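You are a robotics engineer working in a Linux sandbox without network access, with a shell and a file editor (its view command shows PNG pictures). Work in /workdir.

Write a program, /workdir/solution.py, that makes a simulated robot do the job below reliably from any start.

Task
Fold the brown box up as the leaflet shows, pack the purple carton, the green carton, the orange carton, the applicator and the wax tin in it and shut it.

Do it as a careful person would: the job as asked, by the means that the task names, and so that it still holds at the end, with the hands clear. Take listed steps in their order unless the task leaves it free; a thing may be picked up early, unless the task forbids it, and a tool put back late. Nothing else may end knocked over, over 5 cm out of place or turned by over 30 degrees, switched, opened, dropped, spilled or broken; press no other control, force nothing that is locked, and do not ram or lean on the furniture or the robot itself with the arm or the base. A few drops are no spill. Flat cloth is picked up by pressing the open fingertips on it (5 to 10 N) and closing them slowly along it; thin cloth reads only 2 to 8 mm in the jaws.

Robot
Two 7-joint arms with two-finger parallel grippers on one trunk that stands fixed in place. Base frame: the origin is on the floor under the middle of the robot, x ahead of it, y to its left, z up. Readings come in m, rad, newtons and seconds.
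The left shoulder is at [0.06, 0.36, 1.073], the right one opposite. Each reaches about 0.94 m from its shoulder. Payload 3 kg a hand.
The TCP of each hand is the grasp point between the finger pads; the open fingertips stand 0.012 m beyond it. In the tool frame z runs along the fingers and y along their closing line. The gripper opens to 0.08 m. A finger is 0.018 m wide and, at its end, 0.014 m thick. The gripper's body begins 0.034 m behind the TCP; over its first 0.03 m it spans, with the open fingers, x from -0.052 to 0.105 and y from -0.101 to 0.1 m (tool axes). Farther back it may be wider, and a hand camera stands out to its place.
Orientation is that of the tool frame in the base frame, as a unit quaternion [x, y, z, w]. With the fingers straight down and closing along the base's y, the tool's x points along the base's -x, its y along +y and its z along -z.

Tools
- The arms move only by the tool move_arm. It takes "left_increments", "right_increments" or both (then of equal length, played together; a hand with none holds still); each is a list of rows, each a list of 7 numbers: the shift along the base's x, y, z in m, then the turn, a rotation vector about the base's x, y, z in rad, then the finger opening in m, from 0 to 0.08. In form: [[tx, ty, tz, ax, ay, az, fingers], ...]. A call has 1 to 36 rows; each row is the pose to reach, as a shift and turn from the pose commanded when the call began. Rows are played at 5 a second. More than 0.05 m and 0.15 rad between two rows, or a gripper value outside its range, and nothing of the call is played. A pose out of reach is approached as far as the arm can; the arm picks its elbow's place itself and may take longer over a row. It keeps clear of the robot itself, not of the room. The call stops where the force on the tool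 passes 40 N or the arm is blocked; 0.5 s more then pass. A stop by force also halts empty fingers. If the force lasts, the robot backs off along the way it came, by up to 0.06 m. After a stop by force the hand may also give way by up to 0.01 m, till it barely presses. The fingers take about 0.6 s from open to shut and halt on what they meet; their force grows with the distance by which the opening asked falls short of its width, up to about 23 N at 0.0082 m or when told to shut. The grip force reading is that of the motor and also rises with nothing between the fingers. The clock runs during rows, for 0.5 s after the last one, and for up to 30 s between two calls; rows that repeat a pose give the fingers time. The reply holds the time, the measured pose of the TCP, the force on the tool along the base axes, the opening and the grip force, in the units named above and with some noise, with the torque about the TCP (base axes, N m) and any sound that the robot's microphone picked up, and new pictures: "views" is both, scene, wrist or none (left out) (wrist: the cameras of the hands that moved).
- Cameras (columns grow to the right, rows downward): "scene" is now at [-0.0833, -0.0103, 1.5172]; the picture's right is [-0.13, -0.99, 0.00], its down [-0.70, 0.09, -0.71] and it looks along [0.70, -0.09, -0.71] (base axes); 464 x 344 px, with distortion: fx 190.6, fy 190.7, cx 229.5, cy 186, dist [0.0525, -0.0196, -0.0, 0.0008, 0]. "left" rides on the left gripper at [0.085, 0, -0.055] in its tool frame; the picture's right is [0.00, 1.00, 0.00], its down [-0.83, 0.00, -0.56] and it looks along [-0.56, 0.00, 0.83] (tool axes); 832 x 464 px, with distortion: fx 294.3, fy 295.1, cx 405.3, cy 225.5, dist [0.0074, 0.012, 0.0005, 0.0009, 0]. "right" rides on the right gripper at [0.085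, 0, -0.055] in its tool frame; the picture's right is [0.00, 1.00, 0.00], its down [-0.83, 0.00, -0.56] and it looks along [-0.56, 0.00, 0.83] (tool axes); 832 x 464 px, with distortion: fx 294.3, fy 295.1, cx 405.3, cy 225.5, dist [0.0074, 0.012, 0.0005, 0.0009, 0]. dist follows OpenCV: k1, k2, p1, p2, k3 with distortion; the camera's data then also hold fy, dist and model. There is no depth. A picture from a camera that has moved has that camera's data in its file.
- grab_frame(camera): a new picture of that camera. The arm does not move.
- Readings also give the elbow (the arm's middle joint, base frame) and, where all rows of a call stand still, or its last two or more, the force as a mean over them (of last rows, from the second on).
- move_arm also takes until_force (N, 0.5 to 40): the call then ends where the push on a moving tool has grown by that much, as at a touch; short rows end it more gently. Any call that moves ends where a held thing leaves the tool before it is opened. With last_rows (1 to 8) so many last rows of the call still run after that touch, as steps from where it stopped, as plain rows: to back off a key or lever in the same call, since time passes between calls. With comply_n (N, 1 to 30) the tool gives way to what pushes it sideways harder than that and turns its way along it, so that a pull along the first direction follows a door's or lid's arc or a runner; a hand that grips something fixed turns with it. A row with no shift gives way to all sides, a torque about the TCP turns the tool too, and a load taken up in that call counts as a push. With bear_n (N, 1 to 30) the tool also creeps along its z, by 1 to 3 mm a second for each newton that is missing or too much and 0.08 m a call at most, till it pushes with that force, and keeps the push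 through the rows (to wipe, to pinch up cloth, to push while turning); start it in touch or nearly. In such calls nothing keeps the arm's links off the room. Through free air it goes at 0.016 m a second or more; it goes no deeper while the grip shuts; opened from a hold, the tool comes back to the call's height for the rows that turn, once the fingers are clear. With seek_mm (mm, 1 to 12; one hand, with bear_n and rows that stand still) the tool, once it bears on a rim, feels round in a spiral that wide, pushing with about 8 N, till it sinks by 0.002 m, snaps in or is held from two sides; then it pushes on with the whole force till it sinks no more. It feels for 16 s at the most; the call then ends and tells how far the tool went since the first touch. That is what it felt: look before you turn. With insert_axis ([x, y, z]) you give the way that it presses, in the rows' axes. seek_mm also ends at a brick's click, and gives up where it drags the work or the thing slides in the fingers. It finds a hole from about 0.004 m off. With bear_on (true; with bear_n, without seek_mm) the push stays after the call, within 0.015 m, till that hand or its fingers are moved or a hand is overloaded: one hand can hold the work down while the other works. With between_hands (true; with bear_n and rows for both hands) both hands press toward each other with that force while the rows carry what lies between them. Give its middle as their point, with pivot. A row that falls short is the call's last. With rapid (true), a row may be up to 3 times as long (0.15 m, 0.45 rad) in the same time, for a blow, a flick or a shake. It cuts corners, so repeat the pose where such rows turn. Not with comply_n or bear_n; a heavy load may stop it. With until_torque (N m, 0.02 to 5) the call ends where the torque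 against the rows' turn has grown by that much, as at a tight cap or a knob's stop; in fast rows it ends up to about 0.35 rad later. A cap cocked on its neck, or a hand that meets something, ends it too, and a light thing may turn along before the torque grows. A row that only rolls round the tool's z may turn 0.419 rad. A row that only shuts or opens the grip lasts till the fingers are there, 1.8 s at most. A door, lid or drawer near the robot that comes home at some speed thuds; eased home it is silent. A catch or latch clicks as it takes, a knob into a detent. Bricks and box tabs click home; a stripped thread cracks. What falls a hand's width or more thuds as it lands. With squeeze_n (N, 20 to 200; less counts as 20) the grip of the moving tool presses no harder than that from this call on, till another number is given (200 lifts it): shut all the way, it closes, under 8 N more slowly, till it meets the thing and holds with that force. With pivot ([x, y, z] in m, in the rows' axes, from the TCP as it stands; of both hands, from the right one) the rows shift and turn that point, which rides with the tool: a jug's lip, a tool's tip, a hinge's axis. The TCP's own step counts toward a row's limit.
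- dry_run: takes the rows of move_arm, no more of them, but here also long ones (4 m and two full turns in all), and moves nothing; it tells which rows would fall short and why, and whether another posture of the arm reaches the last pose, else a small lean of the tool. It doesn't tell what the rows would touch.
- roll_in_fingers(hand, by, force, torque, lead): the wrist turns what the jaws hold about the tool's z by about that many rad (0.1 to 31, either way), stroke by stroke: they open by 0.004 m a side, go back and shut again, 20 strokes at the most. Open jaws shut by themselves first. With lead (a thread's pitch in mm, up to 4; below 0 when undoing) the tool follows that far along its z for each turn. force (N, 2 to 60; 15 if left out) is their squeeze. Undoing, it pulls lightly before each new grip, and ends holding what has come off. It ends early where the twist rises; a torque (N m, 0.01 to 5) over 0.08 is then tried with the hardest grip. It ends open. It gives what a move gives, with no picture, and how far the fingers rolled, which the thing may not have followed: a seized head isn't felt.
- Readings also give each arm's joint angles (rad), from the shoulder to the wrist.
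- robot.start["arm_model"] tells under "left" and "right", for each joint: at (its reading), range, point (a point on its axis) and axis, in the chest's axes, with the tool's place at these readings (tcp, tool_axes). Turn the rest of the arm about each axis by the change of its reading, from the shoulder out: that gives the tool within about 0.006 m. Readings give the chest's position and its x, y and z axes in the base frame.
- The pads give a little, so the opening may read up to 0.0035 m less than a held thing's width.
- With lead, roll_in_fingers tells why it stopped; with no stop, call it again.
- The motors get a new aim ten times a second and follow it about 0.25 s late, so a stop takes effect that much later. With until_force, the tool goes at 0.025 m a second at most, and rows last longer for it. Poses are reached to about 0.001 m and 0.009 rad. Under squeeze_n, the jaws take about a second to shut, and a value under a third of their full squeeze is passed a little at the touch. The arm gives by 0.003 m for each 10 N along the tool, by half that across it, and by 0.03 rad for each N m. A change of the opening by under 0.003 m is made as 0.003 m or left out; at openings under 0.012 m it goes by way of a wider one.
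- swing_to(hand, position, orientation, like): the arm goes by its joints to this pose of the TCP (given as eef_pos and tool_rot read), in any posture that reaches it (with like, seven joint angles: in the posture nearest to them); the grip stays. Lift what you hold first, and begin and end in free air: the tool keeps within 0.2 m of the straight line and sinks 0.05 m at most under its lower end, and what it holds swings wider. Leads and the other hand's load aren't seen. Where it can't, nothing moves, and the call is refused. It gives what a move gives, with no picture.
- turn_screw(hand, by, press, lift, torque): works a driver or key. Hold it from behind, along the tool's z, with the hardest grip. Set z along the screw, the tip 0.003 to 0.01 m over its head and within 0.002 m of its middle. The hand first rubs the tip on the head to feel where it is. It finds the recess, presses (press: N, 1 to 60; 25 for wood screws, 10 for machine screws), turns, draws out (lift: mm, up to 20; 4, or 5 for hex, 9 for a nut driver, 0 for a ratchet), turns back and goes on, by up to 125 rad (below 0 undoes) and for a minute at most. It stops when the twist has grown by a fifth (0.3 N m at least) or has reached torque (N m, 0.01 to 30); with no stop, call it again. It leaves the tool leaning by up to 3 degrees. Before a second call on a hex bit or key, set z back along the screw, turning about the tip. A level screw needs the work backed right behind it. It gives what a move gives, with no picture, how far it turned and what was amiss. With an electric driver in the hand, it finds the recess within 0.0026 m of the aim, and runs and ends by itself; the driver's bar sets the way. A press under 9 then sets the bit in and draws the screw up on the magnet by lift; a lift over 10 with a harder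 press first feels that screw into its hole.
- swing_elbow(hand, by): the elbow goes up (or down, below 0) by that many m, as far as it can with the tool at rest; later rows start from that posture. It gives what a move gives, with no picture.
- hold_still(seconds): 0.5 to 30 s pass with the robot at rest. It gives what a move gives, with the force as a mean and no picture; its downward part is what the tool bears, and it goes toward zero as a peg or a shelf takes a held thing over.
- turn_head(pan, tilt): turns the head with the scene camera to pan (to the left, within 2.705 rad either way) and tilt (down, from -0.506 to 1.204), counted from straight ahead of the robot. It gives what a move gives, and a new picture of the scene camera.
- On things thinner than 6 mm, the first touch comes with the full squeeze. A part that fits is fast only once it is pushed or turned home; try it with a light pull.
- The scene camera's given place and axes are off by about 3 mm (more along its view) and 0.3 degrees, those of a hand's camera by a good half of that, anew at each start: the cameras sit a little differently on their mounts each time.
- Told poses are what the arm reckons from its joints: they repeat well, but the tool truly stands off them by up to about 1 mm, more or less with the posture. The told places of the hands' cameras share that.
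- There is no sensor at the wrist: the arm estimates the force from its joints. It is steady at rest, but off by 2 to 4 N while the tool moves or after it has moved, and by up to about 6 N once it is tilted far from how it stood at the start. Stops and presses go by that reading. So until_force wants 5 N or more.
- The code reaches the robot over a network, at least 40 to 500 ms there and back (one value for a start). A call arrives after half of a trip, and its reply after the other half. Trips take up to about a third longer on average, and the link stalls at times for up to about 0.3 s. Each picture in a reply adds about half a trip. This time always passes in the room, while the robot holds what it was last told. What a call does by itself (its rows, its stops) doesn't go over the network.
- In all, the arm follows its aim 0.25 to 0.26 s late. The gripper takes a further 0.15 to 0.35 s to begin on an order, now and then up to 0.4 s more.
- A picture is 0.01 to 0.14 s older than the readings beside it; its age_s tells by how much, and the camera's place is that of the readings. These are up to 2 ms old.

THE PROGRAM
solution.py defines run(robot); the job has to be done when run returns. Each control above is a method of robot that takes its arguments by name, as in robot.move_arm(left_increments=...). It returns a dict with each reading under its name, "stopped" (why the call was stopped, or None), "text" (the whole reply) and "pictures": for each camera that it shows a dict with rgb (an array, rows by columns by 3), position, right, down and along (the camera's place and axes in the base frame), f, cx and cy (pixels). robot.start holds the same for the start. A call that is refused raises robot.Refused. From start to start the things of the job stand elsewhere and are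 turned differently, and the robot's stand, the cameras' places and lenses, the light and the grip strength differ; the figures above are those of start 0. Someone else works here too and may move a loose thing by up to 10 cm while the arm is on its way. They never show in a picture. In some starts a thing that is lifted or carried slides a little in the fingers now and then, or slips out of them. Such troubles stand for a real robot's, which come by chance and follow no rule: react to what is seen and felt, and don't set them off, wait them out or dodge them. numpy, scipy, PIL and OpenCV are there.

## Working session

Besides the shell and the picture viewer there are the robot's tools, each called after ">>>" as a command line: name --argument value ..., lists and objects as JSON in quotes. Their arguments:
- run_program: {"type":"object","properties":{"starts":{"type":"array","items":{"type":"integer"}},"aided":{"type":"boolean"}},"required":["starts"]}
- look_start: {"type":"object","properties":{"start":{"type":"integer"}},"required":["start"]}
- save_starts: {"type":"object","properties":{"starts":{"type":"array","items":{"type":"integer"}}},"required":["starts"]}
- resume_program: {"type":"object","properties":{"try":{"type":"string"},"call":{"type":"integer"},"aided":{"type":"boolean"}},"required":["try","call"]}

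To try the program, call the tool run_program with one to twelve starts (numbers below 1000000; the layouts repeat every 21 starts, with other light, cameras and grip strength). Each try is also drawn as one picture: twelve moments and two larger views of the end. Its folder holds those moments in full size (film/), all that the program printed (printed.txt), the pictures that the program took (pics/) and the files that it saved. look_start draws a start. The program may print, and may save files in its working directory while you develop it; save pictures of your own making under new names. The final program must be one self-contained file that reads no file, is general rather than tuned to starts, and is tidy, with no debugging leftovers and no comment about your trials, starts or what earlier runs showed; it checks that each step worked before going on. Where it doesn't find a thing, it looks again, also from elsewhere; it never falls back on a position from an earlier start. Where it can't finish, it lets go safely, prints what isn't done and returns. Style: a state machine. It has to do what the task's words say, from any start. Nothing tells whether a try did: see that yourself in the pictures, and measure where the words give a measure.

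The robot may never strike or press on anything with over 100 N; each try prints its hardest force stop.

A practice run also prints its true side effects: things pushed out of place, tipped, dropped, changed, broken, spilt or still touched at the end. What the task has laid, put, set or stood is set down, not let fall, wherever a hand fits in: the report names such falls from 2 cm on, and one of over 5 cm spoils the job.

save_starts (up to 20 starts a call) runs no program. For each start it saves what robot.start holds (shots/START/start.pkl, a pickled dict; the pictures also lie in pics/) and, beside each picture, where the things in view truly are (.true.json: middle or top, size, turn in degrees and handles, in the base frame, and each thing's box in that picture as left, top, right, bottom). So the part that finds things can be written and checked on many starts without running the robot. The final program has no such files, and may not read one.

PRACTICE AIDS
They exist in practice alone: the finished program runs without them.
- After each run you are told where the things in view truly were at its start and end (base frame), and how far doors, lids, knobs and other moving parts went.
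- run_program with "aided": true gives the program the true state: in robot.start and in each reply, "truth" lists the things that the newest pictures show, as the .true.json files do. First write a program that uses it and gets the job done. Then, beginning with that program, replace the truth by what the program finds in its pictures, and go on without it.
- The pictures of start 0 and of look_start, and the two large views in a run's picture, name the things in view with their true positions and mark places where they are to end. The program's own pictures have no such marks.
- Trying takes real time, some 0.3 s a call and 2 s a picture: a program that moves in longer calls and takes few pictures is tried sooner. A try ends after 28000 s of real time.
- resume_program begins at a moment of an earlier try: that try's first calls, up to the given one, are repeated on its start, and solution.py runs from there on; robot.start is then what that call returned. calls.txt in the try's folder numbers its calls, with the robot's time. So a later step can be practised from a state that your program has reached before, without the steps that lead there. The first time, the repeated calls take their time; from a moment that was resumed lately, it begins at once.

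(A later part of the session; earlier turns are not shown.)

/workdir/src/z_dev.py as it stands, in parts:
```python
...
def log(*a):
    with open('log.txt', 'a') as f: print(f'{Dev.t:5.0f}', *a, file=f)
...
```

```bash
cd /workdir; cat > dev/l.sh <<'E'
#!/bin/bash
# l.sh RUN from to : compact log
awk -v a=${2:-0} -v b=${3:-99999} '$1+0>=a && $1+0<=b' /workdir/runs/$1/log.txt | grep -v "^  File\|^    [a-z]\|level\|end roll" | sed -E 's/ call [0-9]+//; s/stopped in row/row/; s/the force on the tool passed its limit.*/40N/; s/ q(0\.[89][0-9]|1\.[0-9]+)$//; s/ +/ /g' | awk '{ if ($2=="box") {$1=""; $2=""; printf " |%s", $0} else printf "\n%s", $0 } END {print ""}' | cut -c1-${W:-200}
E
chmod +x dev/l.sh; dev/l.sh 074_start21 0 1825
```

```text
 37 room edge 0.518 tray [0.588 0.018] [0.932 0.254] towel -0.676 mount [ 1. 0.1 -0.5 -0.2 -1.6 0.7] (0.701,-0.222,-4.0)  |  (0.702,-0.223,-4.1) E(1.7,-1.3,0.0)
 49 pry fold 0 w 53 |  (0.708,-0.224,-4.3) RS=11
 79 bend 66 fold 12 w 53
 96 STOP row 16 (right hand): 40N |  (0.713,-0.225,-4.6) RS=29
 119 push_side left near side 147 |  (0.713,-0.224,-4.7) RS=82 RFE=-4 RBE=-4
 152 carry |  (0.629,-0.190,-0.1) E(1.7,-0.7,0.1)
 171 pry fold -1 w 53
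 195 STOP row 14 (right hand): 40N |  (0.623,-0.190,+0.5) LS=14
 204 bend 66 fold 13 w 53 |  (0.613,-0.191,+1.2) LS=32 E(1.8,-1.0,0.1)
 245 push_side right far side 147 |  (0.612,-0.192,+1.2) LS=82 E(1.7,-0.6,-0.1)
 281 carry |  (0.628,-0.190,+0.2)
 316 sweep_ear right near back ear 105 |  (0.629,-0.190,+0.6) RS=79 RBE=56 E(2.0,-0.8,-0.1)
 367 sweep_ear right far back ear 105 |  (0.628,-0.190,+0.6) LBE=60
 418 sweep_ear right far front ear 138 |  (0.628,-0.189,+0.9) LS=80 LFE=81
 465 sweep_ear left near front ear 138 |  (0.628,-0.189,+0.7) RFE=82
 497 pry fold 0 w 58.5 |  (0.627,-0.195,+1.0) WT=4
 527 pry fold 2 w 58.5 |  (0.626,-0.199,+1.3) WT=8
 559 bend 130 fold 7 w 58.5 |  (0.625,-0.204,+1.4)
 584 bend 130 fold 8 w 58.5 |  (0.624,-0.209,+1.8)
 610 bend 130 fold 8 w 58.5 |  (0.622,-0.214,+1.7) WT=14
 634 carry |  (0.628,-0.191,-0.5)
 654 bend 130 fold 12 w 58.5
 667 STOP row 13 (right hand): 40N |  (0.628,-0.192,-0.3) E(1.7,-0.7,-0.1)
 678 bend 130 fold 15 w 58.5 |  (0.628,-0.199,-0.1) WT=23 E(1.7,-0.8,0.0)
 704 bend 130 fold 22 w 58.5 |  (0.627,-0.206,+0.2) WT=70 E(1.9,-1.1,0.0)
 733 carry |  (0.629,-0.191,+0.3) E(1.7,-1.0,-0.1)
 763 pull_front |  (0.629,-0.189,+0.1) FW=32 WT=54 RS=83 RBE=44 LS=83 LBE=49 E:LBE+9
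 788 roll_front
 814 STOP row 3 (left hand): the held thing left the tool; the commanded p
 823 SOUND heard: click, click |  (0.627,-0.192,-0.6) FW=90 WT=82 IW=98 RS=89 RFE=90 LS=89 LFE=90
 836 press_ridge
 849 -> 54.40081596899315 |  (0.628,-0.192,-0.6) WT=90 IW=89
 857 pry fold 0 w 45 |  (0.628,-0.183,-0.7) FL=5
 886 bend 140 fold 5 w 45 |  (0.628,-0.176,-0.8) FL=7
 912 bend 140 fold 7 w 45 |  (0.627,-0.168,-0.9)
 938 carry |  (0.628,-0.191,+0.2)
 958 bend 140 fold 8 w 45 |  (0.626,-0.182,+0.2) FL=31
 984 bend 140 fold 31 w 45 |  (0.625,-0.168,+0.0) FL=73
 1012 carry |  (0.628,-0.192,-0.0)
 1031 overfold 178 fold 73 w 45 |  (0.626,-0.215,+0.2) FL=96
 1058 carry |  (0.629,-0.191,+0.1)
 1078 bend 95 fold 2 w 45 |  (0.642,-0.186,+5.3) RW=52
 1103 pry fold -1 w 45 |  (0.637,-0.187,+4.5) LW=12
 1134 bend 95 fold 12 w 45 |  (0.631,-0.186,+2.9) LW=38
 1160 bend 95 fold 37 w 45 |  (0.624,-0.185,+0.8) LW=58
 1197 tuck_ear near back ear
 1214 tuck_ear far back ear |  (0.622,-0.184,+1.1) RBE=86 LBE=86 E(1.7,-0.7,0.1)
 1255 lift_lid |  (0.619,-0.184,+1.1) BW=15 E:BW-3 E:LID+4
 1300 raise_back |  (0.618,-0.184,+1.3) BW=29 E:LID+3 |  (0.618,-0.184,+1.3) E(1.7,-0.8,0.2)
 1348 goods ora(0.753,0.142,66)E(0,5,-2,t0) app(0.699,0.166,68)E(0,6,0,t0) wax(0.635,0.185,-9)E(-4,1,0,t0) in: 0
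 1352 hover wax(0.639,0.184,-15)
 1352 pick wax tin left pitch 0 open 59
 1359 moved wax tin [0.639, 0.184, 0.754] -> [0.638, 0.185, 0.784] 68.0 0
 1360 moved wax tin [0.638, 0.185, 0.784] -> [0.638, 0.185, 0.794] 68.0 0
 1362 moved wax tin [0.638, 0.185, 0.794] -> [0.591, -0.013, 0.795] 69.0 0
 1362 over gap 43.7 z 54 F -3 in hand [ 0. -1. -1.] tilt 0
 1366 moved wax tin [0.591, -0.013, 0.795] -> [0.591, -0.013, 0.75] 69.0 0
 1366 down gap 43.7 z 9 F -2 in hand [ 0. -1. -1.] tilt 0 |  (0.618,-0.184,+1.3)
 1390 goods pur(0.876,0.086,68)E(3,-2,-0,t0) ora(0.753,0.142,66)E(0,5,-2,t0) app(0.700,0.166,67)E(1,6,-1,t0) in: 0
 1399 hover wax(0.590,-0.013,-15)
 1399 pick wax tin right pitch 0 open 59
 1406 moved wax tin [0.591, -0.013, 0.75] -> [0.591, -0.013, 0.78] 69.0 0
 1407 moved wax tin [0.591, -0.013, 0.78] -> [0.591, -0.013, 0.817] 69.0 0
 1409 moved wax tin [0.591, -0.013, 0.817] -> [0.659, -0.225, 0.818] 85.0 1
 1409 over gap 44.1 z 77 F -2 in hand [ 0. -1. -1.] tilt 1
 1415 moved wax tin [0.659, -0.225, 0.818] -> [0.659, -0.225, 0.753] 85.0 0
 1415 down gap 44.1 z 12 F -0 in hand [ 1. -1. -1.] tilt 0 |  (0.618,-0.184,+1.3)
 1434 goods pur(0.876,0.087,68)E(3,-1,-0,t0) ora(0.753,0.142,65)E(0,5,-3,t0) app(0.700,0.167,67)E(1,7,-1,t0) in: 1
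 1439 hover app(0.699,0.159,68)
 1439 pick applicator left pitch 0 open 46
 1446 moved applicator [0.699, 0.16, 0.756] -> [0.699, 0.16, 0.786] 69.0 0
 1447 moved applicator [0.699, 0.16, 0.786] -> [0.699, 0.16, 0.796] 69.0 0
 1449 moved applicator [0.699, 0.16, 0.796] -> [0.591, -0.013, 0.797] 92.0 0
 1449 over gap 20.7 z 55 F -2 in hand [ 2. -1. -2.] tilt 0
 1453 moved applicator [0.59, -0.013, 0.796] -> [0.591, -0.013, 0.751] 93.0 0
 1453 down gap 20.7 z 9 F -2 in hand [ 1. -1. -2.] tilt 0 |  (0.618,-0.184,+1.3)
 1477 goods pur(0.876,0.087,68)E(3,-1,-0,t0) in: 1
 1486 hover app(0.590,-0.010,-87)E(-1,3,-0,t0)
 1486 pick applicator right pitch 0 open 46
 1493 moved applicator [0.59, -0.013, 0.751] -> [0.59, -0.013, 0.781] 92.0 0
 1494 moved applicator [0.59, -0.013, 0.781] -> [0.59, -0.014, 0.819] 92.0 0
 1495 moved applicator [0.59, -0.014, 0.819] -> [0.566, -0.152, 0.819] 91.0 0
 1495 over gap 20.7 z 77 F 0 in hand [ 2. -1. -2.] tilt 0
 1501 moved applicator [0.566, -0.152, 0.819] -> [0.566, -0.151, 0.754] 91.0 0
 1501 down gap 20.7 z 12 F 1 in hand [ 2. -1. -2.] tilt 0 |  (0.618,-0.184,+1.5) E(1.8,-0.2,0.1)
 1521 goods pur(0.876,0.086,68)E(3,-2,0,t0) ora(0.752,0.140,68)SE(-1,3,-0,t0) app(0.563,-0.151,-88)E(-3,0,1,t0) in: 2
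 1526 hover ora(0.754,0.137,68)
 1526 pick orange carton left pitch 0 open 40
 1532 moved orange carton [0.754, 0.137, 0.754] -> [0.754, 0.137, 0.784] 68.0 0
 1533 moved orange carton [0.754, 0.137, 0.784] -> [0.753, 0.137, 0.794] 68.0 0
 1535 moved orange carton [0.753, 0.137, 0.794] -> [0.591, -0.014, 0.795] 91.0 0
 1535 over gap 24.6 z 54 F -2 in hand [ 1. -1. -1.] tilt 0
 1539 moved orange carton [0.591, -0.014, 0.795] -> [0.592, -0.013, 0.75] 91.0 0
 1539 down gap 24.6 z 12 F -2 in hand [ 0. -1. 2.] tilt 0 |  (0.618,-0.184,+1.5)
 1564 goods pur(0.876,0.086,68)E(3,-2,0,t0) in: 2
 1572 hover ora(0.589,-0.013,-88)
 1572 pick orange carton right pitch 0 open 40
 1579 moved orange carton [0.59, -0.014, 0.75] -> [0.59, -0.014, 0.781] 92.0 0
 1580 moved orange carton [0.59, -0.014, 0.781] -> [0.59, -0.014, 0.818] 92.0 0
 1581 moved orange carton [0.59, -0.014, 0.818] -> [0.618, -0.155, 0.819] 92.0 1
 1581 over gap 24.6 z 78 F -1 in hand [ 1. -1. -1.] tilt 1
 1587 moved orange carton [0.618, -0.155, 0.819] -> [0.618, -0.155, 0.753] 92.0 0
 1587 down gap 24.6 z 12 F 0 in hand [ 1. -1. -1.] tilt 0 |  (0.618,-0.184,+1.4)
 1607 goods pur(0.876,0.086,68)E(3,-2,-0,t0) in: 3
 1611 hover gre(0.813,0.114,68)
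 1611 pick green carton left pitch 0 open 54
 1618 moved green carton [0.812, 0.113, 0.753] -> [0.812, 0.113, 0.783] 68.0 0
 1619 moved green carton [0.812, 0.113, 0.783] -> [0.812, 0.113, 0.793] 68.0 0
 1621 moved green carton [0.812, 0.113, 0.793] -> [0.591, -0.014, 0.794] 91.0 0
 1621 over gap 39.4 z 54 F -4 in hand [-2. -1. 0.] tilt 0
 1625 moved green carton [0.591, -0.015, 0.794] -> [0.592, -0.015, 0.749] 91.0 0
 1625 down gap 39.4 z 9 F -3 in hand [-1. -1. -0.] tilt 0 |  (0.618,-0.184,+1.4) E(1.7,-0.3,0.1)
 1650 goods pur(0.876,0.087,68)E(3,-1,-0,t0) in: 3
 1658 hover gre(0.591,-0.014,-89)
 1658 pick green carton right pitch 0 open 54
 1666 moved green carton [0.591, -0.015, 0.749] -> [0.591, -0.015, 0.779] 91.0 0
 1666 moved green carton [0.591, -0.015, 0.779] -> [0.591, -0.015, 0.817] 91.0 0
 1669 moved green carton [0.591, -0.015, 0.817] -> [0.57, -0.224, 0.817] 92.0 0
 1669 over gap 39.4 z 77 F -0 in hand [ 1. -1. -0.] tilt 0
 1674 moved green carton [0.57, -0.224, 0.817] -> [0.57, -0.223, 0.752] 92.0 0
 1674 down gap 39.4 z 12 F 0 in hand [ 1. -1. 0.] tilt 0 |  (0.618,-0.184,+1.4) E(1.9,-0.3,0.2)
 1695 goods pur(0.876,0.087,68)E(3,-1,0,t0) in: 4
 1702 hover pur(0.874,0.090,68)
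 1702 pick purple carton left pitch 30 open 66
 1707 lost SETBACK the fingers met something beside the purple carton |  (0.618,-0.184,+1.4) E(1.9,-0.3,0.1)
 1734 goods pur(0.877,0.087,69)E(3,-1,1,t0) in: 4
 1740 hover pur(0.876,0.090,68)
 1740 pick purple carton left pitch 40 open 66
 1745 moved purple carton [0.874, 0.088, 0.757] -> [0.88, 0.096, 0.757] 67.0 0
 1747 moved purple carton [0.88, 0.096, 0.757] -> [0.894, 0.1, 0.757] 28.0 0
 1747 moved blue goods tray [0.759, 0.136, 0.744] -> [0.786, 0.153, 0.744] 60.0 0
 1748 moved purple carton [0.894, 0.1, 0.757] -> [0.878, 0.091, 0.778] 28.0 0
 1749 moved purple carton [0.878, 0.091, 0.778] -> [0.877, 0.091, 0.796] 28.0 0
 1754 moved purple carton [0.877, 0.091, 0.796] -> [0.68, 0.021, 0.784] -161.0 57
 1754 moved blue goods tray [0.786, 0.153, 0.744] -> [0.674, 0.062, 0.744] 51.0 0
 1758 moved purple carton [0.68, 0.021, 0.784] -> [0.591, -0.034, 0.797] -89.0 0
 1758 moved blue goods tray [0.674, 0.062, 0.744] -> [0.653, 0.045, 0.744] 52.0 0
 1758 over gap 27.7 z 53 F -3 in hand [17. 2. 10.] tilt 0
 1762 moved purple carton [0.591, -0.034, 0.796] -> [0.591, -0.034, 0.762] -89.0 0
 1762 down gap 27.7 z 18 F -2 in hand [18. 1. 10.] tilt 0
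 1764 moved purple carton [0.591, -0.034, 0.762] -> [0.591, -0.034, 0.758] -88.0 7 |  (0.617,-0.184,+1.4)
 1780 goods pur(0.589,-0.032,-88)E(-2,2,-0,t7) in: 4
 1788 hover pur(0.588,-0.030,-87)E(-3,4,1,t7)
 1788 pick purple carton right pitch 0 open 42
 1795 moved purple carton [0.589, -0.035, 0.757] -> [0.588, -0.035, 0.787] -87.0 7
 1795 moved purple carton [0.588, -0.035, 0.787] -> [0.589, -0.035, 0.825] -87.0 7
 1797 moved purple carton [0.589, -0.035, 0.825] -> [0.667, -0.158, 0.825] -88.0 7
 1797 over gap 27.7 z 77 F -1 in hand [ 6. -0. -8.] tilt 7
 1802 moved purple carton [0.667, -0.158, 0.825] -> [0.667, -0.157, 0.76] -88.0 7
 1802 down gap 27.7 z 12 F 0 in hand [ 5. -1. -8.] tilt 7
 1805 moved purple carton [0.667, -0.157, 0.76] -> [0.667, -0.156, 0.756] -88.0 0 |  (0.617,-0.184,+1.4)
 1811 goods in: pur[-51. -28.] gre[49. 38.] ora[ -1. -30.] app[ 51. -35.] wax[-41. 41.] |  (0.617,-0.184,+1.4)
 1823 shut_lid
```

```bash
cd /workdir; for s in 5 8; do echo == $s; t=$(grep -m1 shut_lid runs/074_start$s/log.txt | awk '{print $1}'); dev/l.sh 074_start$s 0 $t | grep -v "moved \(wax\|app\|ora\|gre\|pur\)\|over gap\|hover [a-z]*([^)]*)$" | sed -E 's/ E\([-0-9.,]*\)//g' | cut -c1-140; done
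```

```text
== 5

 39 room edge 0.520 tray [ 0.578 -0.084] [0.92 0.128] towel -0.676 mount [-1.6 -0.4 -2. -1.7 1.7 0. ] (0.728,-0.324,-9.6)  |  (0.728,-0.324,
 51 pry fold 0 w 53 |  (0.735,-0.325,-10.1) RS=4
 85 bend 66 fold 5 w 53 |  (0.739,-0.325,-10.3) RS=25
 130 push_side left near side 147
 141 STOP row 30 (right hand): 40N |  (0.744,-0.326,-11.6) RS=77
 164 carry |  (0.631,-0.313,+0.2)
 199 push_side left near side 147 |  (0.631,-0.314,-0.3) RS=84 RFE=-5 RBE=-5
 233 pry fold 0 w 53 |  (0.623,-0.315,+0.6) LS=2
 265 pry fold 2 w 53 |  (0.614,-0.315,+1.4) LS=16
 296 bend 66 fold 15 w 53 |  (0.605,-0.316,+1.9) LS=32 E:LS+3
 320 carry |  (0.631,-0.312,+0.2)
 357 push_side right far side 147 |  (0.629,-0.313,-0.3) LS=82
 411 sweep_ear right near back ear 105 |  (0.630,-0.313,-0.2) RS=83 RBE=54
 466 sweep_ear right far back ear 105 |  (0.629,-0.313,+0.1) LBE=59
 518 sweep_ear right far front ear 138 |  (0.629,-0.313,+0.2) LS=80 LFE=81
 566 sweep_ear left near front ear 138 |  (0.629,-0.313,+0.4) RS=80 RFE=78
 597 pry fold 0 w 58.5 |  (0.628,-0.320,+0.7) WT=7
 630 bend 130 fold 6 w 58.5 |  (0.627,-0.325,+0.9)
 655 bend 130 fold 6 w 58.5 |  (0.626,-0.329,+1.0) WT=16
 681 bend 130 fold 14 w 58.5 |  (0.625,-0.334,+1.2) WT=27
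 708 carry |  (0.630,-0.314,+0.2)
 727 bend 130 fold 27 w 58.5 |  (0.630,-0.345,-0.0) WT=68
 755 carry |  (0.630,-0.283,+0.0)
 786 pull_front |  (0.631,-0.282,+0.1) FW=31 WT=53 RS=85 RBE=47 LS=82 LBE=50
 814 roll_front
 840 STOP row 4 (left hand): the held thing left the tool; the commanded p
 842 STOP row 1 (left hand): the held thing left the tool; the commanded p
 855 SOUND heard: click, click |  (0.631,-0.286,+0.6) FW=90 WT=81 IW=98 RS=89 RFE=90 RBE=43 LS=89 LFE=90 LBE=48
 869 press_ridge
 882 -> 54.70011999508017 |  (0.632,-0.286,+0.6) WT=91 IW=89
 890 carry |  (0.630,-0.213,+0.2)
 910 pry fold 1 w 45 |  (0.630,-0.207,+0.0) FL=6
 947 bend 140 fold 6 w 45 |  (0.629,-0.202,+0.0) FL=33
 973 bend 140 fold 32 w 45
 986 STOP row 9 (right hand): 40N |  (0.626,-0.182,+0.7)
 998 carry |  (0.630,-0.214,-0.2)
 1018 bend 140 fold 33 w 45
 1029 STOP row 7 (right hand): 40N |  (0.629,-0.198,+0.1)
 1041 bend 140 fold 32 w 45 |  (0.629,-0.177,-0.2) FL=70 E:FL-3
 1068 carry |  (0.629,-0.214,+0.0)
 1089 overfold 178 fold 67 w 45
 1100 STOP row 6 (right hand): 40N |  (0.630,-0.182,+0.0)
 1112 carry |  (0.630,-0.214,-0.4)
 1132 overfold 178 fold 68 w 45
 1146 STOP row 23 (right hand): 40N |  (0.629,-0.207,-0.2) FL=85
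 1158 overfold 178 fold 84 w 45
 1173 STOP row 19 (right hand): 40N |  (0.629,-0.201,-0.1) FL=87
 1184 overfold 178 fold 86 w 45
 1195 STOP row 4 (right hand): 40N |  (0.629,-0.182,+0.0)
 1206 carry |  (0.630,-0.214,-0.2)
 1226 overfold 178 fold 85 w 45 |  (0.627,-0.244,-0.2) FL=98
 1253 carry |  (0.629,-0.214,-0.2)
 1273 bend 95 fold 0 w 45
 1290 STOP row 19 (right hand): 40N |  (0.649,-0.209,+2.8) RW=25
 1300 bend 95 fold 25 w 45 |  (0.658,-0.204,+6.6) RW=50
 1327 carry |  (0.629,-0.213,+0.2)
 1348 pry fold 1 w 45 |  (0.624,-0.212,-0.9) LW=5
 1378 bend 95 fold 5 w 45 |  (0.621,-0.211,-1.7) LW=13
 1409 bend 95 fold 14 w 45 |  (0.614,-0.209,-3.1) LW=22 E:LW+4
 1435 bend 95 fold 26 w 45 |  (0.599,-0.201,-8.0) LW=33
 1460 carry |  (0.630,-0.214,-0.2)
 1480 bend 95 fold 34 w 45 |  (0.626,-0.213,-0.5) LW=52
 1505 carry |  (0.630,-0.298,+0.1)
 1540 tuck_ear near back ear
 1555 tuck_ear far back ear |  (0.631,-0.297,+0.6) RBE=88 LBE=85
 1597 lift_lid |  (0.630,-0.297,+0.5) BW=15 E:BW-3 E:LID+4
 1642 raise_back |  (0.631,-0.295,+0.8) BW=29 E:BW-3 E:LID+4 |  (0.631,-0.295,+0.9)
 1691 goods in: 0
 1700 pick purple carton right pitch 0 open 42
 1708 STOP row 1 (right hand): the held thing left the tool; the commanded 
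 1708 lost SETBACK the purple carton slipped out
 1709 STOP row 1 (right hand): the held thing left the tool; the commanded  |  (0.631,-0.295,+0.9)
 1730 goods in: 0
 1739 pick purple carton right pitch 0 open 42
 1755 down gap 27.3 z 12 F 3 in hand [ 0. -0. -4.] tilt 0 |  (0.631,-0.295,+0.8)
 1776 goods in: 1
 1786 pick green carton right pitch 0 open 54
 1803 down gap 39.0 z 17 F 1 in hand [-0. 0. 5.] tilt 0 |  (0.631,-0.295,+0.8)
 1824 goods in: 2
 1834 pick orange carton right pitch 0 open 40
 1838 lost SETBACK the fingers met something beside the orange carton |  (0.631,-0.295,+0.8)
 1861 goods in: 2
 1872 pick orange carton right pitch 0 open 40
 1887 down gap 24.7 z 12 F 1 in hand [ 0. -0. -1.] tilt 0 |  (0.631,-0.295,+0.8)
 1908 goods in: 3
 1912 pick applicator left pitch 0 open 46
 1927 down gap 21.6 z 9 F 1 in hand [ 1. 0. -2.] tilt 2 |  (0.631,-0.295,+0.8)
 1953 goods in: 3
 1961 pick applicator right pitch 0 open 46
 1978 down gap 21.6 z 12 F 4 in hand [ 2. -0. -2.] tilt 0 |  (0.631,-0.295,+0.8)
 1999 goods in: 4
 2007 pick wax tin left pitch 30 open 59
 2029 down gap 43.7 z 8 F 1 in hand [-0. -0. -2.] tilt 0 |  (0.631,-0.295,+0.8)
 2047 goods in: 4
 2054 pick wax tin right pitch 0 open 59
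 2070 down gap 44.2 z 12 F 2 in hand [-0. 0. -1.] tilt 0 |  (0.631,-0.295,+0.8)
 2079 goods in: pur[-52. -30.] gre[49. 38.] ora[ -2. -28.] app[ 50. -34.] wax[-40. 42.] |  (0.631,-0.295,+0.8)
 2091 shut_lid
== 8

 41 room edge 0.518 tray [0.646 0.158] [0.982 0.332] towel -0.526 mount [ 0.7 0.7 -0.3 -0.1 -3.5 3. ] (0.679,-0.132,-8.9)  |  (0.679,-0.132,
 55 pry fold 0 w 53 |  (0.683,-0.133,-9.4) RS=16
 94 bend 66 fold 16 w 53 |  (0.693,-0.135,-10.0) RS=33
 136 push_side left near side 147 |  (0.695,-0.135,-10.8) RS=83
 171 carry |  (0.628,-0.141,+0.1)
 193 pry fold 0 w 53 |  (0.620,-0.142,+0.7) LS=11
 228 bend 66 fold 11 w 53 |  (0.611,-0.143,+1.2) LS=32
 273 push_side right far side 147 |  (0.610,-0.143,+0.9) LS=82
 312 carry |  (0.628,-0.141,-0.0)
 351 sweep_ear right near back ear 105 |  (0.628,-0.141,+0.2) RS=80 RBE=54
 407 sweep_ear right far back ear 105 |  (0.628,-0.141,+0.1) LBE=61
 463 sweep_ear right far front ear 138 |  (0.628,-0.141,+0.3) LS=80 LFE=82
 514 sweep_ear left near front ear 138 |  (0.627,-0.141,+0.2) RFE=82
 548 pry fold 0 w 58.5 |  (0.626,-0.145,+0.6) WT=8
 588 bend 130 fold 7 w 58.5 |  (0.624,-0.151,+0.8) WT=14
 616 bend 130 fold 13 w 58.5 |  (0.624,-0.155,+1.1) WT=25
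 644 bend 130 fold 26 w 58.5
 659 STOP row 19 (right hand): 40N |  (0.624,-0.173,+1.1) WT=36 E:WT+3
 673 carry |  (0.628,-0.141,-0.0)
 696 bend 130 fold 39 w 58.5
 712 STOP row 18 (right hand): 40N |  (0.627,-0.164,-0.2) WT=42
 725 carry |  (0.628,-0.142,-0.0)
 748 bend 130 fold 44 w 58.5 |  (0.628,-0.152,+0.2) WT=68
 791 pull_front |  (0.629,-0.151,+0.3) FW=32 WT=54 RS=83 RBE=48 LS=82 LBE=51
 819 roll_front
 847 STOP row 3 (left hand): the held thing left the tool; the commanded p
 882 SOUND heard: click, click |  (0.631,-0.155,+0.4) FW=90 WT=81 IW=98 RS=89 RFE=90 RBE=44 LS=89 LFE=90 LBE=49
 897 press_ridge
 911 -> 53.400479982720675 |  (0.632,-0.153,+0.9) WT=90 IW=89
 920 carry |  (0.628,-0.101,-0.2)
 943 pry fold -1 w 45 |  (0.630,-0.093,-0.8) FL=14
 978 bend 140 fold 13 w 45
 997 STOP row 3 (right hand): 40N |  (0.629,-0.088,-0.8) FL=36
 1008 bend 140 fold 35 w 45
 1022 STOP row 8 (right hand): 40N |  (0.628,-0.065,-0.5)
 1035 carry |  (0.627,-0.100,+0.3)
 1058 bend 140 fold 35 w 45
 1071 STOP row 7 (right hand): 40N |  (0.626,-0.079,+0.5)
 1084 carry |  (0.628,-0.101,+0.1)
 1106 bend 140 fold 35 w 45 |  (0.628,-0.093,+0.0) FL=74
 1135 overfold 178 fold 73 w 45
 1152 STOP row 20 (right hand): 40N |  (0.628,-0.089,+0.0) FL=85
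 1164 overfold 178 fold 84 w 45 |  (0.626,-0.127,+0.0) FL=100
 1194 bend 95 fold 0 w 45 |  (0.637,-0.122,+4.9) RW=49
 1223 pry fold 0 w 45 |  (0.632,-0.121,+4.2) LW=16
 1259 bend 95 fold 15 w 45 |  (0.626,-0.121,+3.6) LW=37
 1287 bend 95 fold 39 w 45 |  (0.616,-0.117,+0.3) LW=53
 1314 carry |  (0.627,-0.175,+0.2)
 1352 tuck_ear near back ear
 1370 tuck_ear far back ear |  (0.627,-0.175,+0.3) RBE=88 LBE=84
 1414 lift_lid |  (0.628,-0.174,+0.5) BW=15
 1462 raise_back |  (0.629,-0.175,+0.3) BW=29 E:LID+4 |  (0.629,-0.174,+0.3)
 1514 goods app(0.872,0.232,81)E(-1,-3,-1,t0) in: 0
 1519 hover pur(0.684,0.263,82)E(-3,1,-0,t0)
 1519 pick purple carton left pitch 0 open 42
 1536 down gap 27.4 z 9 F 6 in hand [-0. 0. -4.] tilt 0 |  (0.629,-0.174,+0.3)
 1564 goods app(0.872,0.232,82)E(-1,-3,0,t0) wax(0.938,0.221,13)E(1,-4,0,t0) in: 0
 1574 pick purple carton right pitch 0 open 42
 1591 down gap 27.4 z 12 F 2 in hand [-1. 0. -4.] tilt 0 |  (0.629,-0.174,+0.3)
 1614 goods app(0.872,0.232,82)E(-1,-3,-0,t0) in: 1
 1619 hover gre(0.748,0.254,81)E(-3,1,-1,t0)
 1619 pick green carton left pitch 0 open 54
 1637 down gap 39.2 z 10 F 2 in hand [-0. 0. 0.] tilt 0 |  (0.629,-0.174,+0.3)
 1667 goods app(0.872,0.231,82)E(-1,-4,-0,t0) in: 1
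 1677 pick green carton right pitch 0 open 54
 1695 down gap 39.2 z 12 F 2 in hand [-1. -0. 0.] tilt 0 |  (0.629,-0.174,+0.3)
 1718 goods app(0.872,0.232,81)E(-1,-3,-1,t0) in: 2
 1722 pick orange carton left pitch 0 open 40
 1740 down gap 24.5 z 9 F 4 in hand [-0. 0. -1.] tilt 0 |  (0.629,-0.174,+0.3)
 1768 goods app(0.874,0.232,81)E(1,-3,-1,t0) wax(0.938,0.222,-19)E(1,-3,0,t0) in: 2
 1778 pick orange carton right pitch 0 open 40
 1796 down gap 24.5 z 12 F 2 in hand [-2. 0. -1.] tilt 1 |  (0.629,-0.174,+0.3)
 1818 goods app(0.873,0.232,79)E(0,-3,-3,t0) wax(0.939,0.221,4)E(2,-4,0,t0) in: 3
 1823 hover app(0.870,0.235,81)E(-3,-0,-1,t0)
 1823 pick applicator left pitch 0 open 46
 1841 down gap 21.8 z 10 F 2 in hand [ 1. 0. -2.] tilt 3 |  (0.629,-0.174,+0.3)
 1870 goods in: 3
 1880 pick applicator right pitch 0 open 46
 1897 down gap 21.0 z 12 F 1 in hand [ 2. -0. -2.] tilt 1 |  (0.629,-0.174,+0.3)
 1921 goods in: 4
 1930 hover wax(0.938,0.228,-20)E(1,3,0,t0)
 1930 pick wax tin left pitch 40 open 59
 1954 down gap 43.8 z 8 F 7 in hand [ 1. 0. -2.] tilt 0 |  (0.629,-0.174,+0.3)
 1975 goods in: 4
 1982 pick wax tin right pitch 0 open 59
 1991 STOP row 3 (right hand): the held thing left the tool; the commanded 
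 1992 lost SETBACK the wax tin slipped out |  (0.629,-0.174,+0.3)
 2003 goods in: 4
 2011 pick wax tin right pitch 0 open 59
 2028 down gap 43.4 z 18 F 1 in hand [-1. -1. 4.] tilt 0 |  (0.629,-0.174,+0.3)
 2038 goods in: pur[-52. -31.] gre[49. 38.] ora[ -1. -31.] app[ 51. -35.] wax[-41. 41.] |  (0.629,-0.175,+0.3)
 2051 shut_lid
```

```bash
cd /workdir; dev/l.sh 074_start5 1699 1712;  dev/l.sh 074_start5 1785 1850; dev/l.sh 074_start8 1980 2030; for s in 12 3; do echo == $s; dev/l.sh 074_start$s | grep -n "SETBACK\|tray\|SOUND\|held thing\|pitch [1-9]\|NOBOX" | cut -c1-150 | head -24; done
```

```text
 1700 hover pur(0.626,-0.011,-76)
 1700 pick purple carton right pitch 0 open 42
 1707 moved purple carton [0.626, -0.01, 0.757] -> [0.625, -0.01, 0.787] -76.0 0
 1708 moved purple carton [0.625, -0.01, 0.787] -> [0.632, -0.007, 0.757] -78.0 0
 1708 STOP row 1 (right hand): the held thing left the tool; the commanded 
 1708 lost SETBACK the purple carton slipped out
 1709 STOP row 1 (right hand): the held thing left the tool; the commanded 

 1786 hover gre(0.689,0.004,-76)
 1786 pick green carton right pitch 0 open 54
 1794 moved green carton [0.689, 0.006, 0.753] -> [0.689, 0.005, 0.783] -76.0 0
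 1794 moved green carton [0.689, 0.005, 0.783] -> [0.689, 0.005, 0.816] -76.0 0
 1797 moved green carton [0.689, 0.005, 0.816] -> [0.584, -0.334, 0.813] -89.0 1
 1797 over gap 39.0 z 78 F 1 in hand [ 0. -0. 5.] tilt 1
 1803 moved green carton [0.584, -0.335, 0.813] -> [0.584, -0.335, 0.752] -89.0 0
 1803 down gap 39.0 z 17 F 1 in hand [-0. 0. 5.] tilt 0 |  (0.631,-0.295,+0.8)
 1824 goods in: 2
 1834 hover ora(0.752,0.021,-76)
 1834 pick orange carton right pitch 0 open 40
 1835 moved orange carton [0.752, 0.021, 0.754] -> [0.725, 0.006, 0.754] -73.0 0
 1838 lost SETBACK the fingers met something beside the orange carton |  (0.631,-0.295,+0.8)

 1982 hover wax(0.608,-0.004,-8)
 1982 pick wax tin right pitch 0 open 59
 1991 moved wax tin [0.609, -0.004, 0.75] -> [0.606, -0.004, 0.75] 175.0 0
 1991 STOP row 3 (right hand): the held thing left the tool; the commanded 
 1992 lost SETBACK the wax tin slipped out |  (0.629,-0.174,+0.3)
 2003 goods in: 4
 2011 hover wax(0.606,-0.004,14)
 2011 pick wax tin right pitch 0 open 59
 2019 moved wax tin [0.606, -0.004, 0.75] -> [0.606, -0.003, 0.78] 176.0 0
 2020 moved wax tin [0.606, -0.003, 0.78] -> [0.607, -0.004, 0.818] 176.0 0
 2023 moved wax tin [0.607, -0.004, 0.818] -> [0.669, -0.217, 0.812] -167.0 0
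 2023 over gap 43.4 z 76 F 0 in hand [-1. 0. 4.] tilt 0
 2028 moved wax tin [0.669, -0.217, 0.812] -> [0.67, -0.216, 0.753] -167.0 0
 2028 down gap 43.4 z 18 F 1 in hand [-1. -1. 4.] tilt 0
== 12
2: 39 room edge 0.520 tray [0.55 0.17] [0.876 0.312] towel -0.524 mount [-0.9 0.9 -1.6 -2. 3.1 0.9] (0.677,-0.055,+2.0)  |  (0.678,-0.055,+2.0)
28: 813 STOP row 36 (left hand): the held thing left the tool; the commanded 
29: 815 STOP row 5 (left hand): the held thing left the tool; the commanded p
30: 823 SOUND heard: click, click |  (0.630,-0.156,+0.2) FW=90 WT=83 IW=96 RS=89 RFE=90 LS=89 LFE=90
177: 1948 NOBOX (0.633,-0.172,+5.0) BW=90 E(28.6,59.8,-1.3) E:LID+16 q0.07
178: 1961 NOBOX (0.633,-0.172,+5.0) E(93.0,54.2,0.0) E:LID+16 q0.06
179: 1961 lost SETBACK the box is not found
180: 1978 NOBOX (0.633,-0.172,+5.0) E(1.5,36.4,-0.2) E:LID+16 q0.03
181: 1992 NOBOX (0.633,-0.172,+5.0) E(75.7,-110.2,-4.4) E:LID+16 q0.11
182: 1992 lost SETBACK the box is not found
183: 2009 NOBOX (0.633,-0.172,+5.0) E(28.4,59.4,-1.6) E:LID+16 q0.03
184: 2022 NOBOX (0.633,-0.172,+5.0) E(93.7,54.3,-0.1) E:LID+16 q0.06
185: 2022 lost SETBACK the box is not found
186: 2039 NOBOX (0.633,-0.172,+5.0) E(0.3,37.7,-0.0) E:LID+16 q0.05
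187: 2052 NOBOX (0.633,-0.172,+5.0) E(93.2,54.3,0.3) E:LID+16 q0.08
188: 2052 lost SETBACK the box is not found
189: 2070 NOBOX (0.633,-0.172,+5.0) E(3.3,102.8,-0.5) E:LID+16 q0.01
190: 2083 NOBOX (0.633,-0.172,+5.0) E(91.2,54.0,-0.2) E:LID+16 q0.03
191: 2083 lost SETBACK the box is not found
192: 2100 NOBOX (0.633,-0.172,+5.0) E(-0.5,-8.2,1.4) E:LID+16 q0.11
193: 2114 NOBOX (0.633,-0.172,+5.0) E(4.7,97.0,-0.0) E:LID+16 q0.07
194: 2114 lost SETBACK the box is not found
195: 2130 NOBOX (0.633,-0.172,+5.0) E(0.9,-9.8,0.1) E:LID+16 q0.12
196: 2142 NOBOX (0.633,-0.172,+5.0) E(32.2,96.0,-1.7) E:LID+16 q0.08
== 3
2: 39 room edge 0.570 tray [ 0.596 -0.066] [0.92 0.242] towel -0.676 mount [2.6 0.9 0.3 0.3 0.5 2.3] (0.728,-0.316,+7.0)  |  (0.728,-0.317,+6.9)
29: 880 STOP row 36 (left hand): the held thing left the tool; the commanded 
30: 894 SOUND heard: click, click |  (0.673,-0.277,+0.1) FW=90 WT=84 IW=95 RS=89 RFE=90 RBE=46 LS=89 LFE=90 LBE=49
105: 1607 pick purple carton left pitch 10 open 42
123: 1637 lost SETBACK no room to set the purple carton down
156: 1754 NOBOX (0.677,-0.279,+5.0) BW=90 E(0.5,-2.3,0.1) E:LID+15 q0.11
157: 1768 NOBOX (0.677,-0.279,+5.0) E(1.9,51.7,-0.3) E:LID+15 q0.06
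158: 1768 lost SETBACK the box is not found
159: 1786 NOBOX (0.677,-0.279,+5.0) E(0.5,-2.1,-0.2) E:LID+15 q0.09
160: 1799 NOBOX (0.677,-0.279,+5.0) E(133.8,93.5,-3.1) E:LID+15 q0.09
161: 1799 lost SETBACK the box is not found
162: 1816 NOBOX (0.677,-0.279,+5.0) E(0.8,-2.2,-0.5) E:LID+15 q0.12
163: 1830 NOBOX (0.677,-0.279,+5.0) E(134.8,93.1,-3.4) E:LID+15 q0.08
164: 1830 lost SETBACK the box is not found
165: 1847 NOBOX (0.677,-0.279,+5.0) E(0.9,-2.6,-0.2) E:LID+15 q0.07
166: 1860 NOBOX (0.677,-0.279,+5.0) E(91.3,25.1,-2.5) E:LID+15 q0.05
167: 1860 lost SETBACK the box is not found
168: 1877 NOBOX (0.677,-0.279,+5.0) E(0.9,-2.4,-0.1) E:LID+15 q0.09
169: 1890 NOBOX (0.677,-0.279,+5.0) E(129.1,24.8,-3.8) E:LID+15 q0.06
170: 1890 lost SETBACK the box is not found
171: 1906 NOBOX (0.677,-0.279,+5.0) E(0.9,-2.4,-0.2) E:LID+15 q0.08
172: 1920 NOBOX (0.677,-0.279,+5.0) E(134.5,93.6,-3.0) E:LID+15 q0.10
173: 1920 lost SETBACK the box is not found
174: 1937 NOBOX (0.677,-0.279,+5.0) E(1.1,-2.0,-0.3) E:LID+15 q0.11
```

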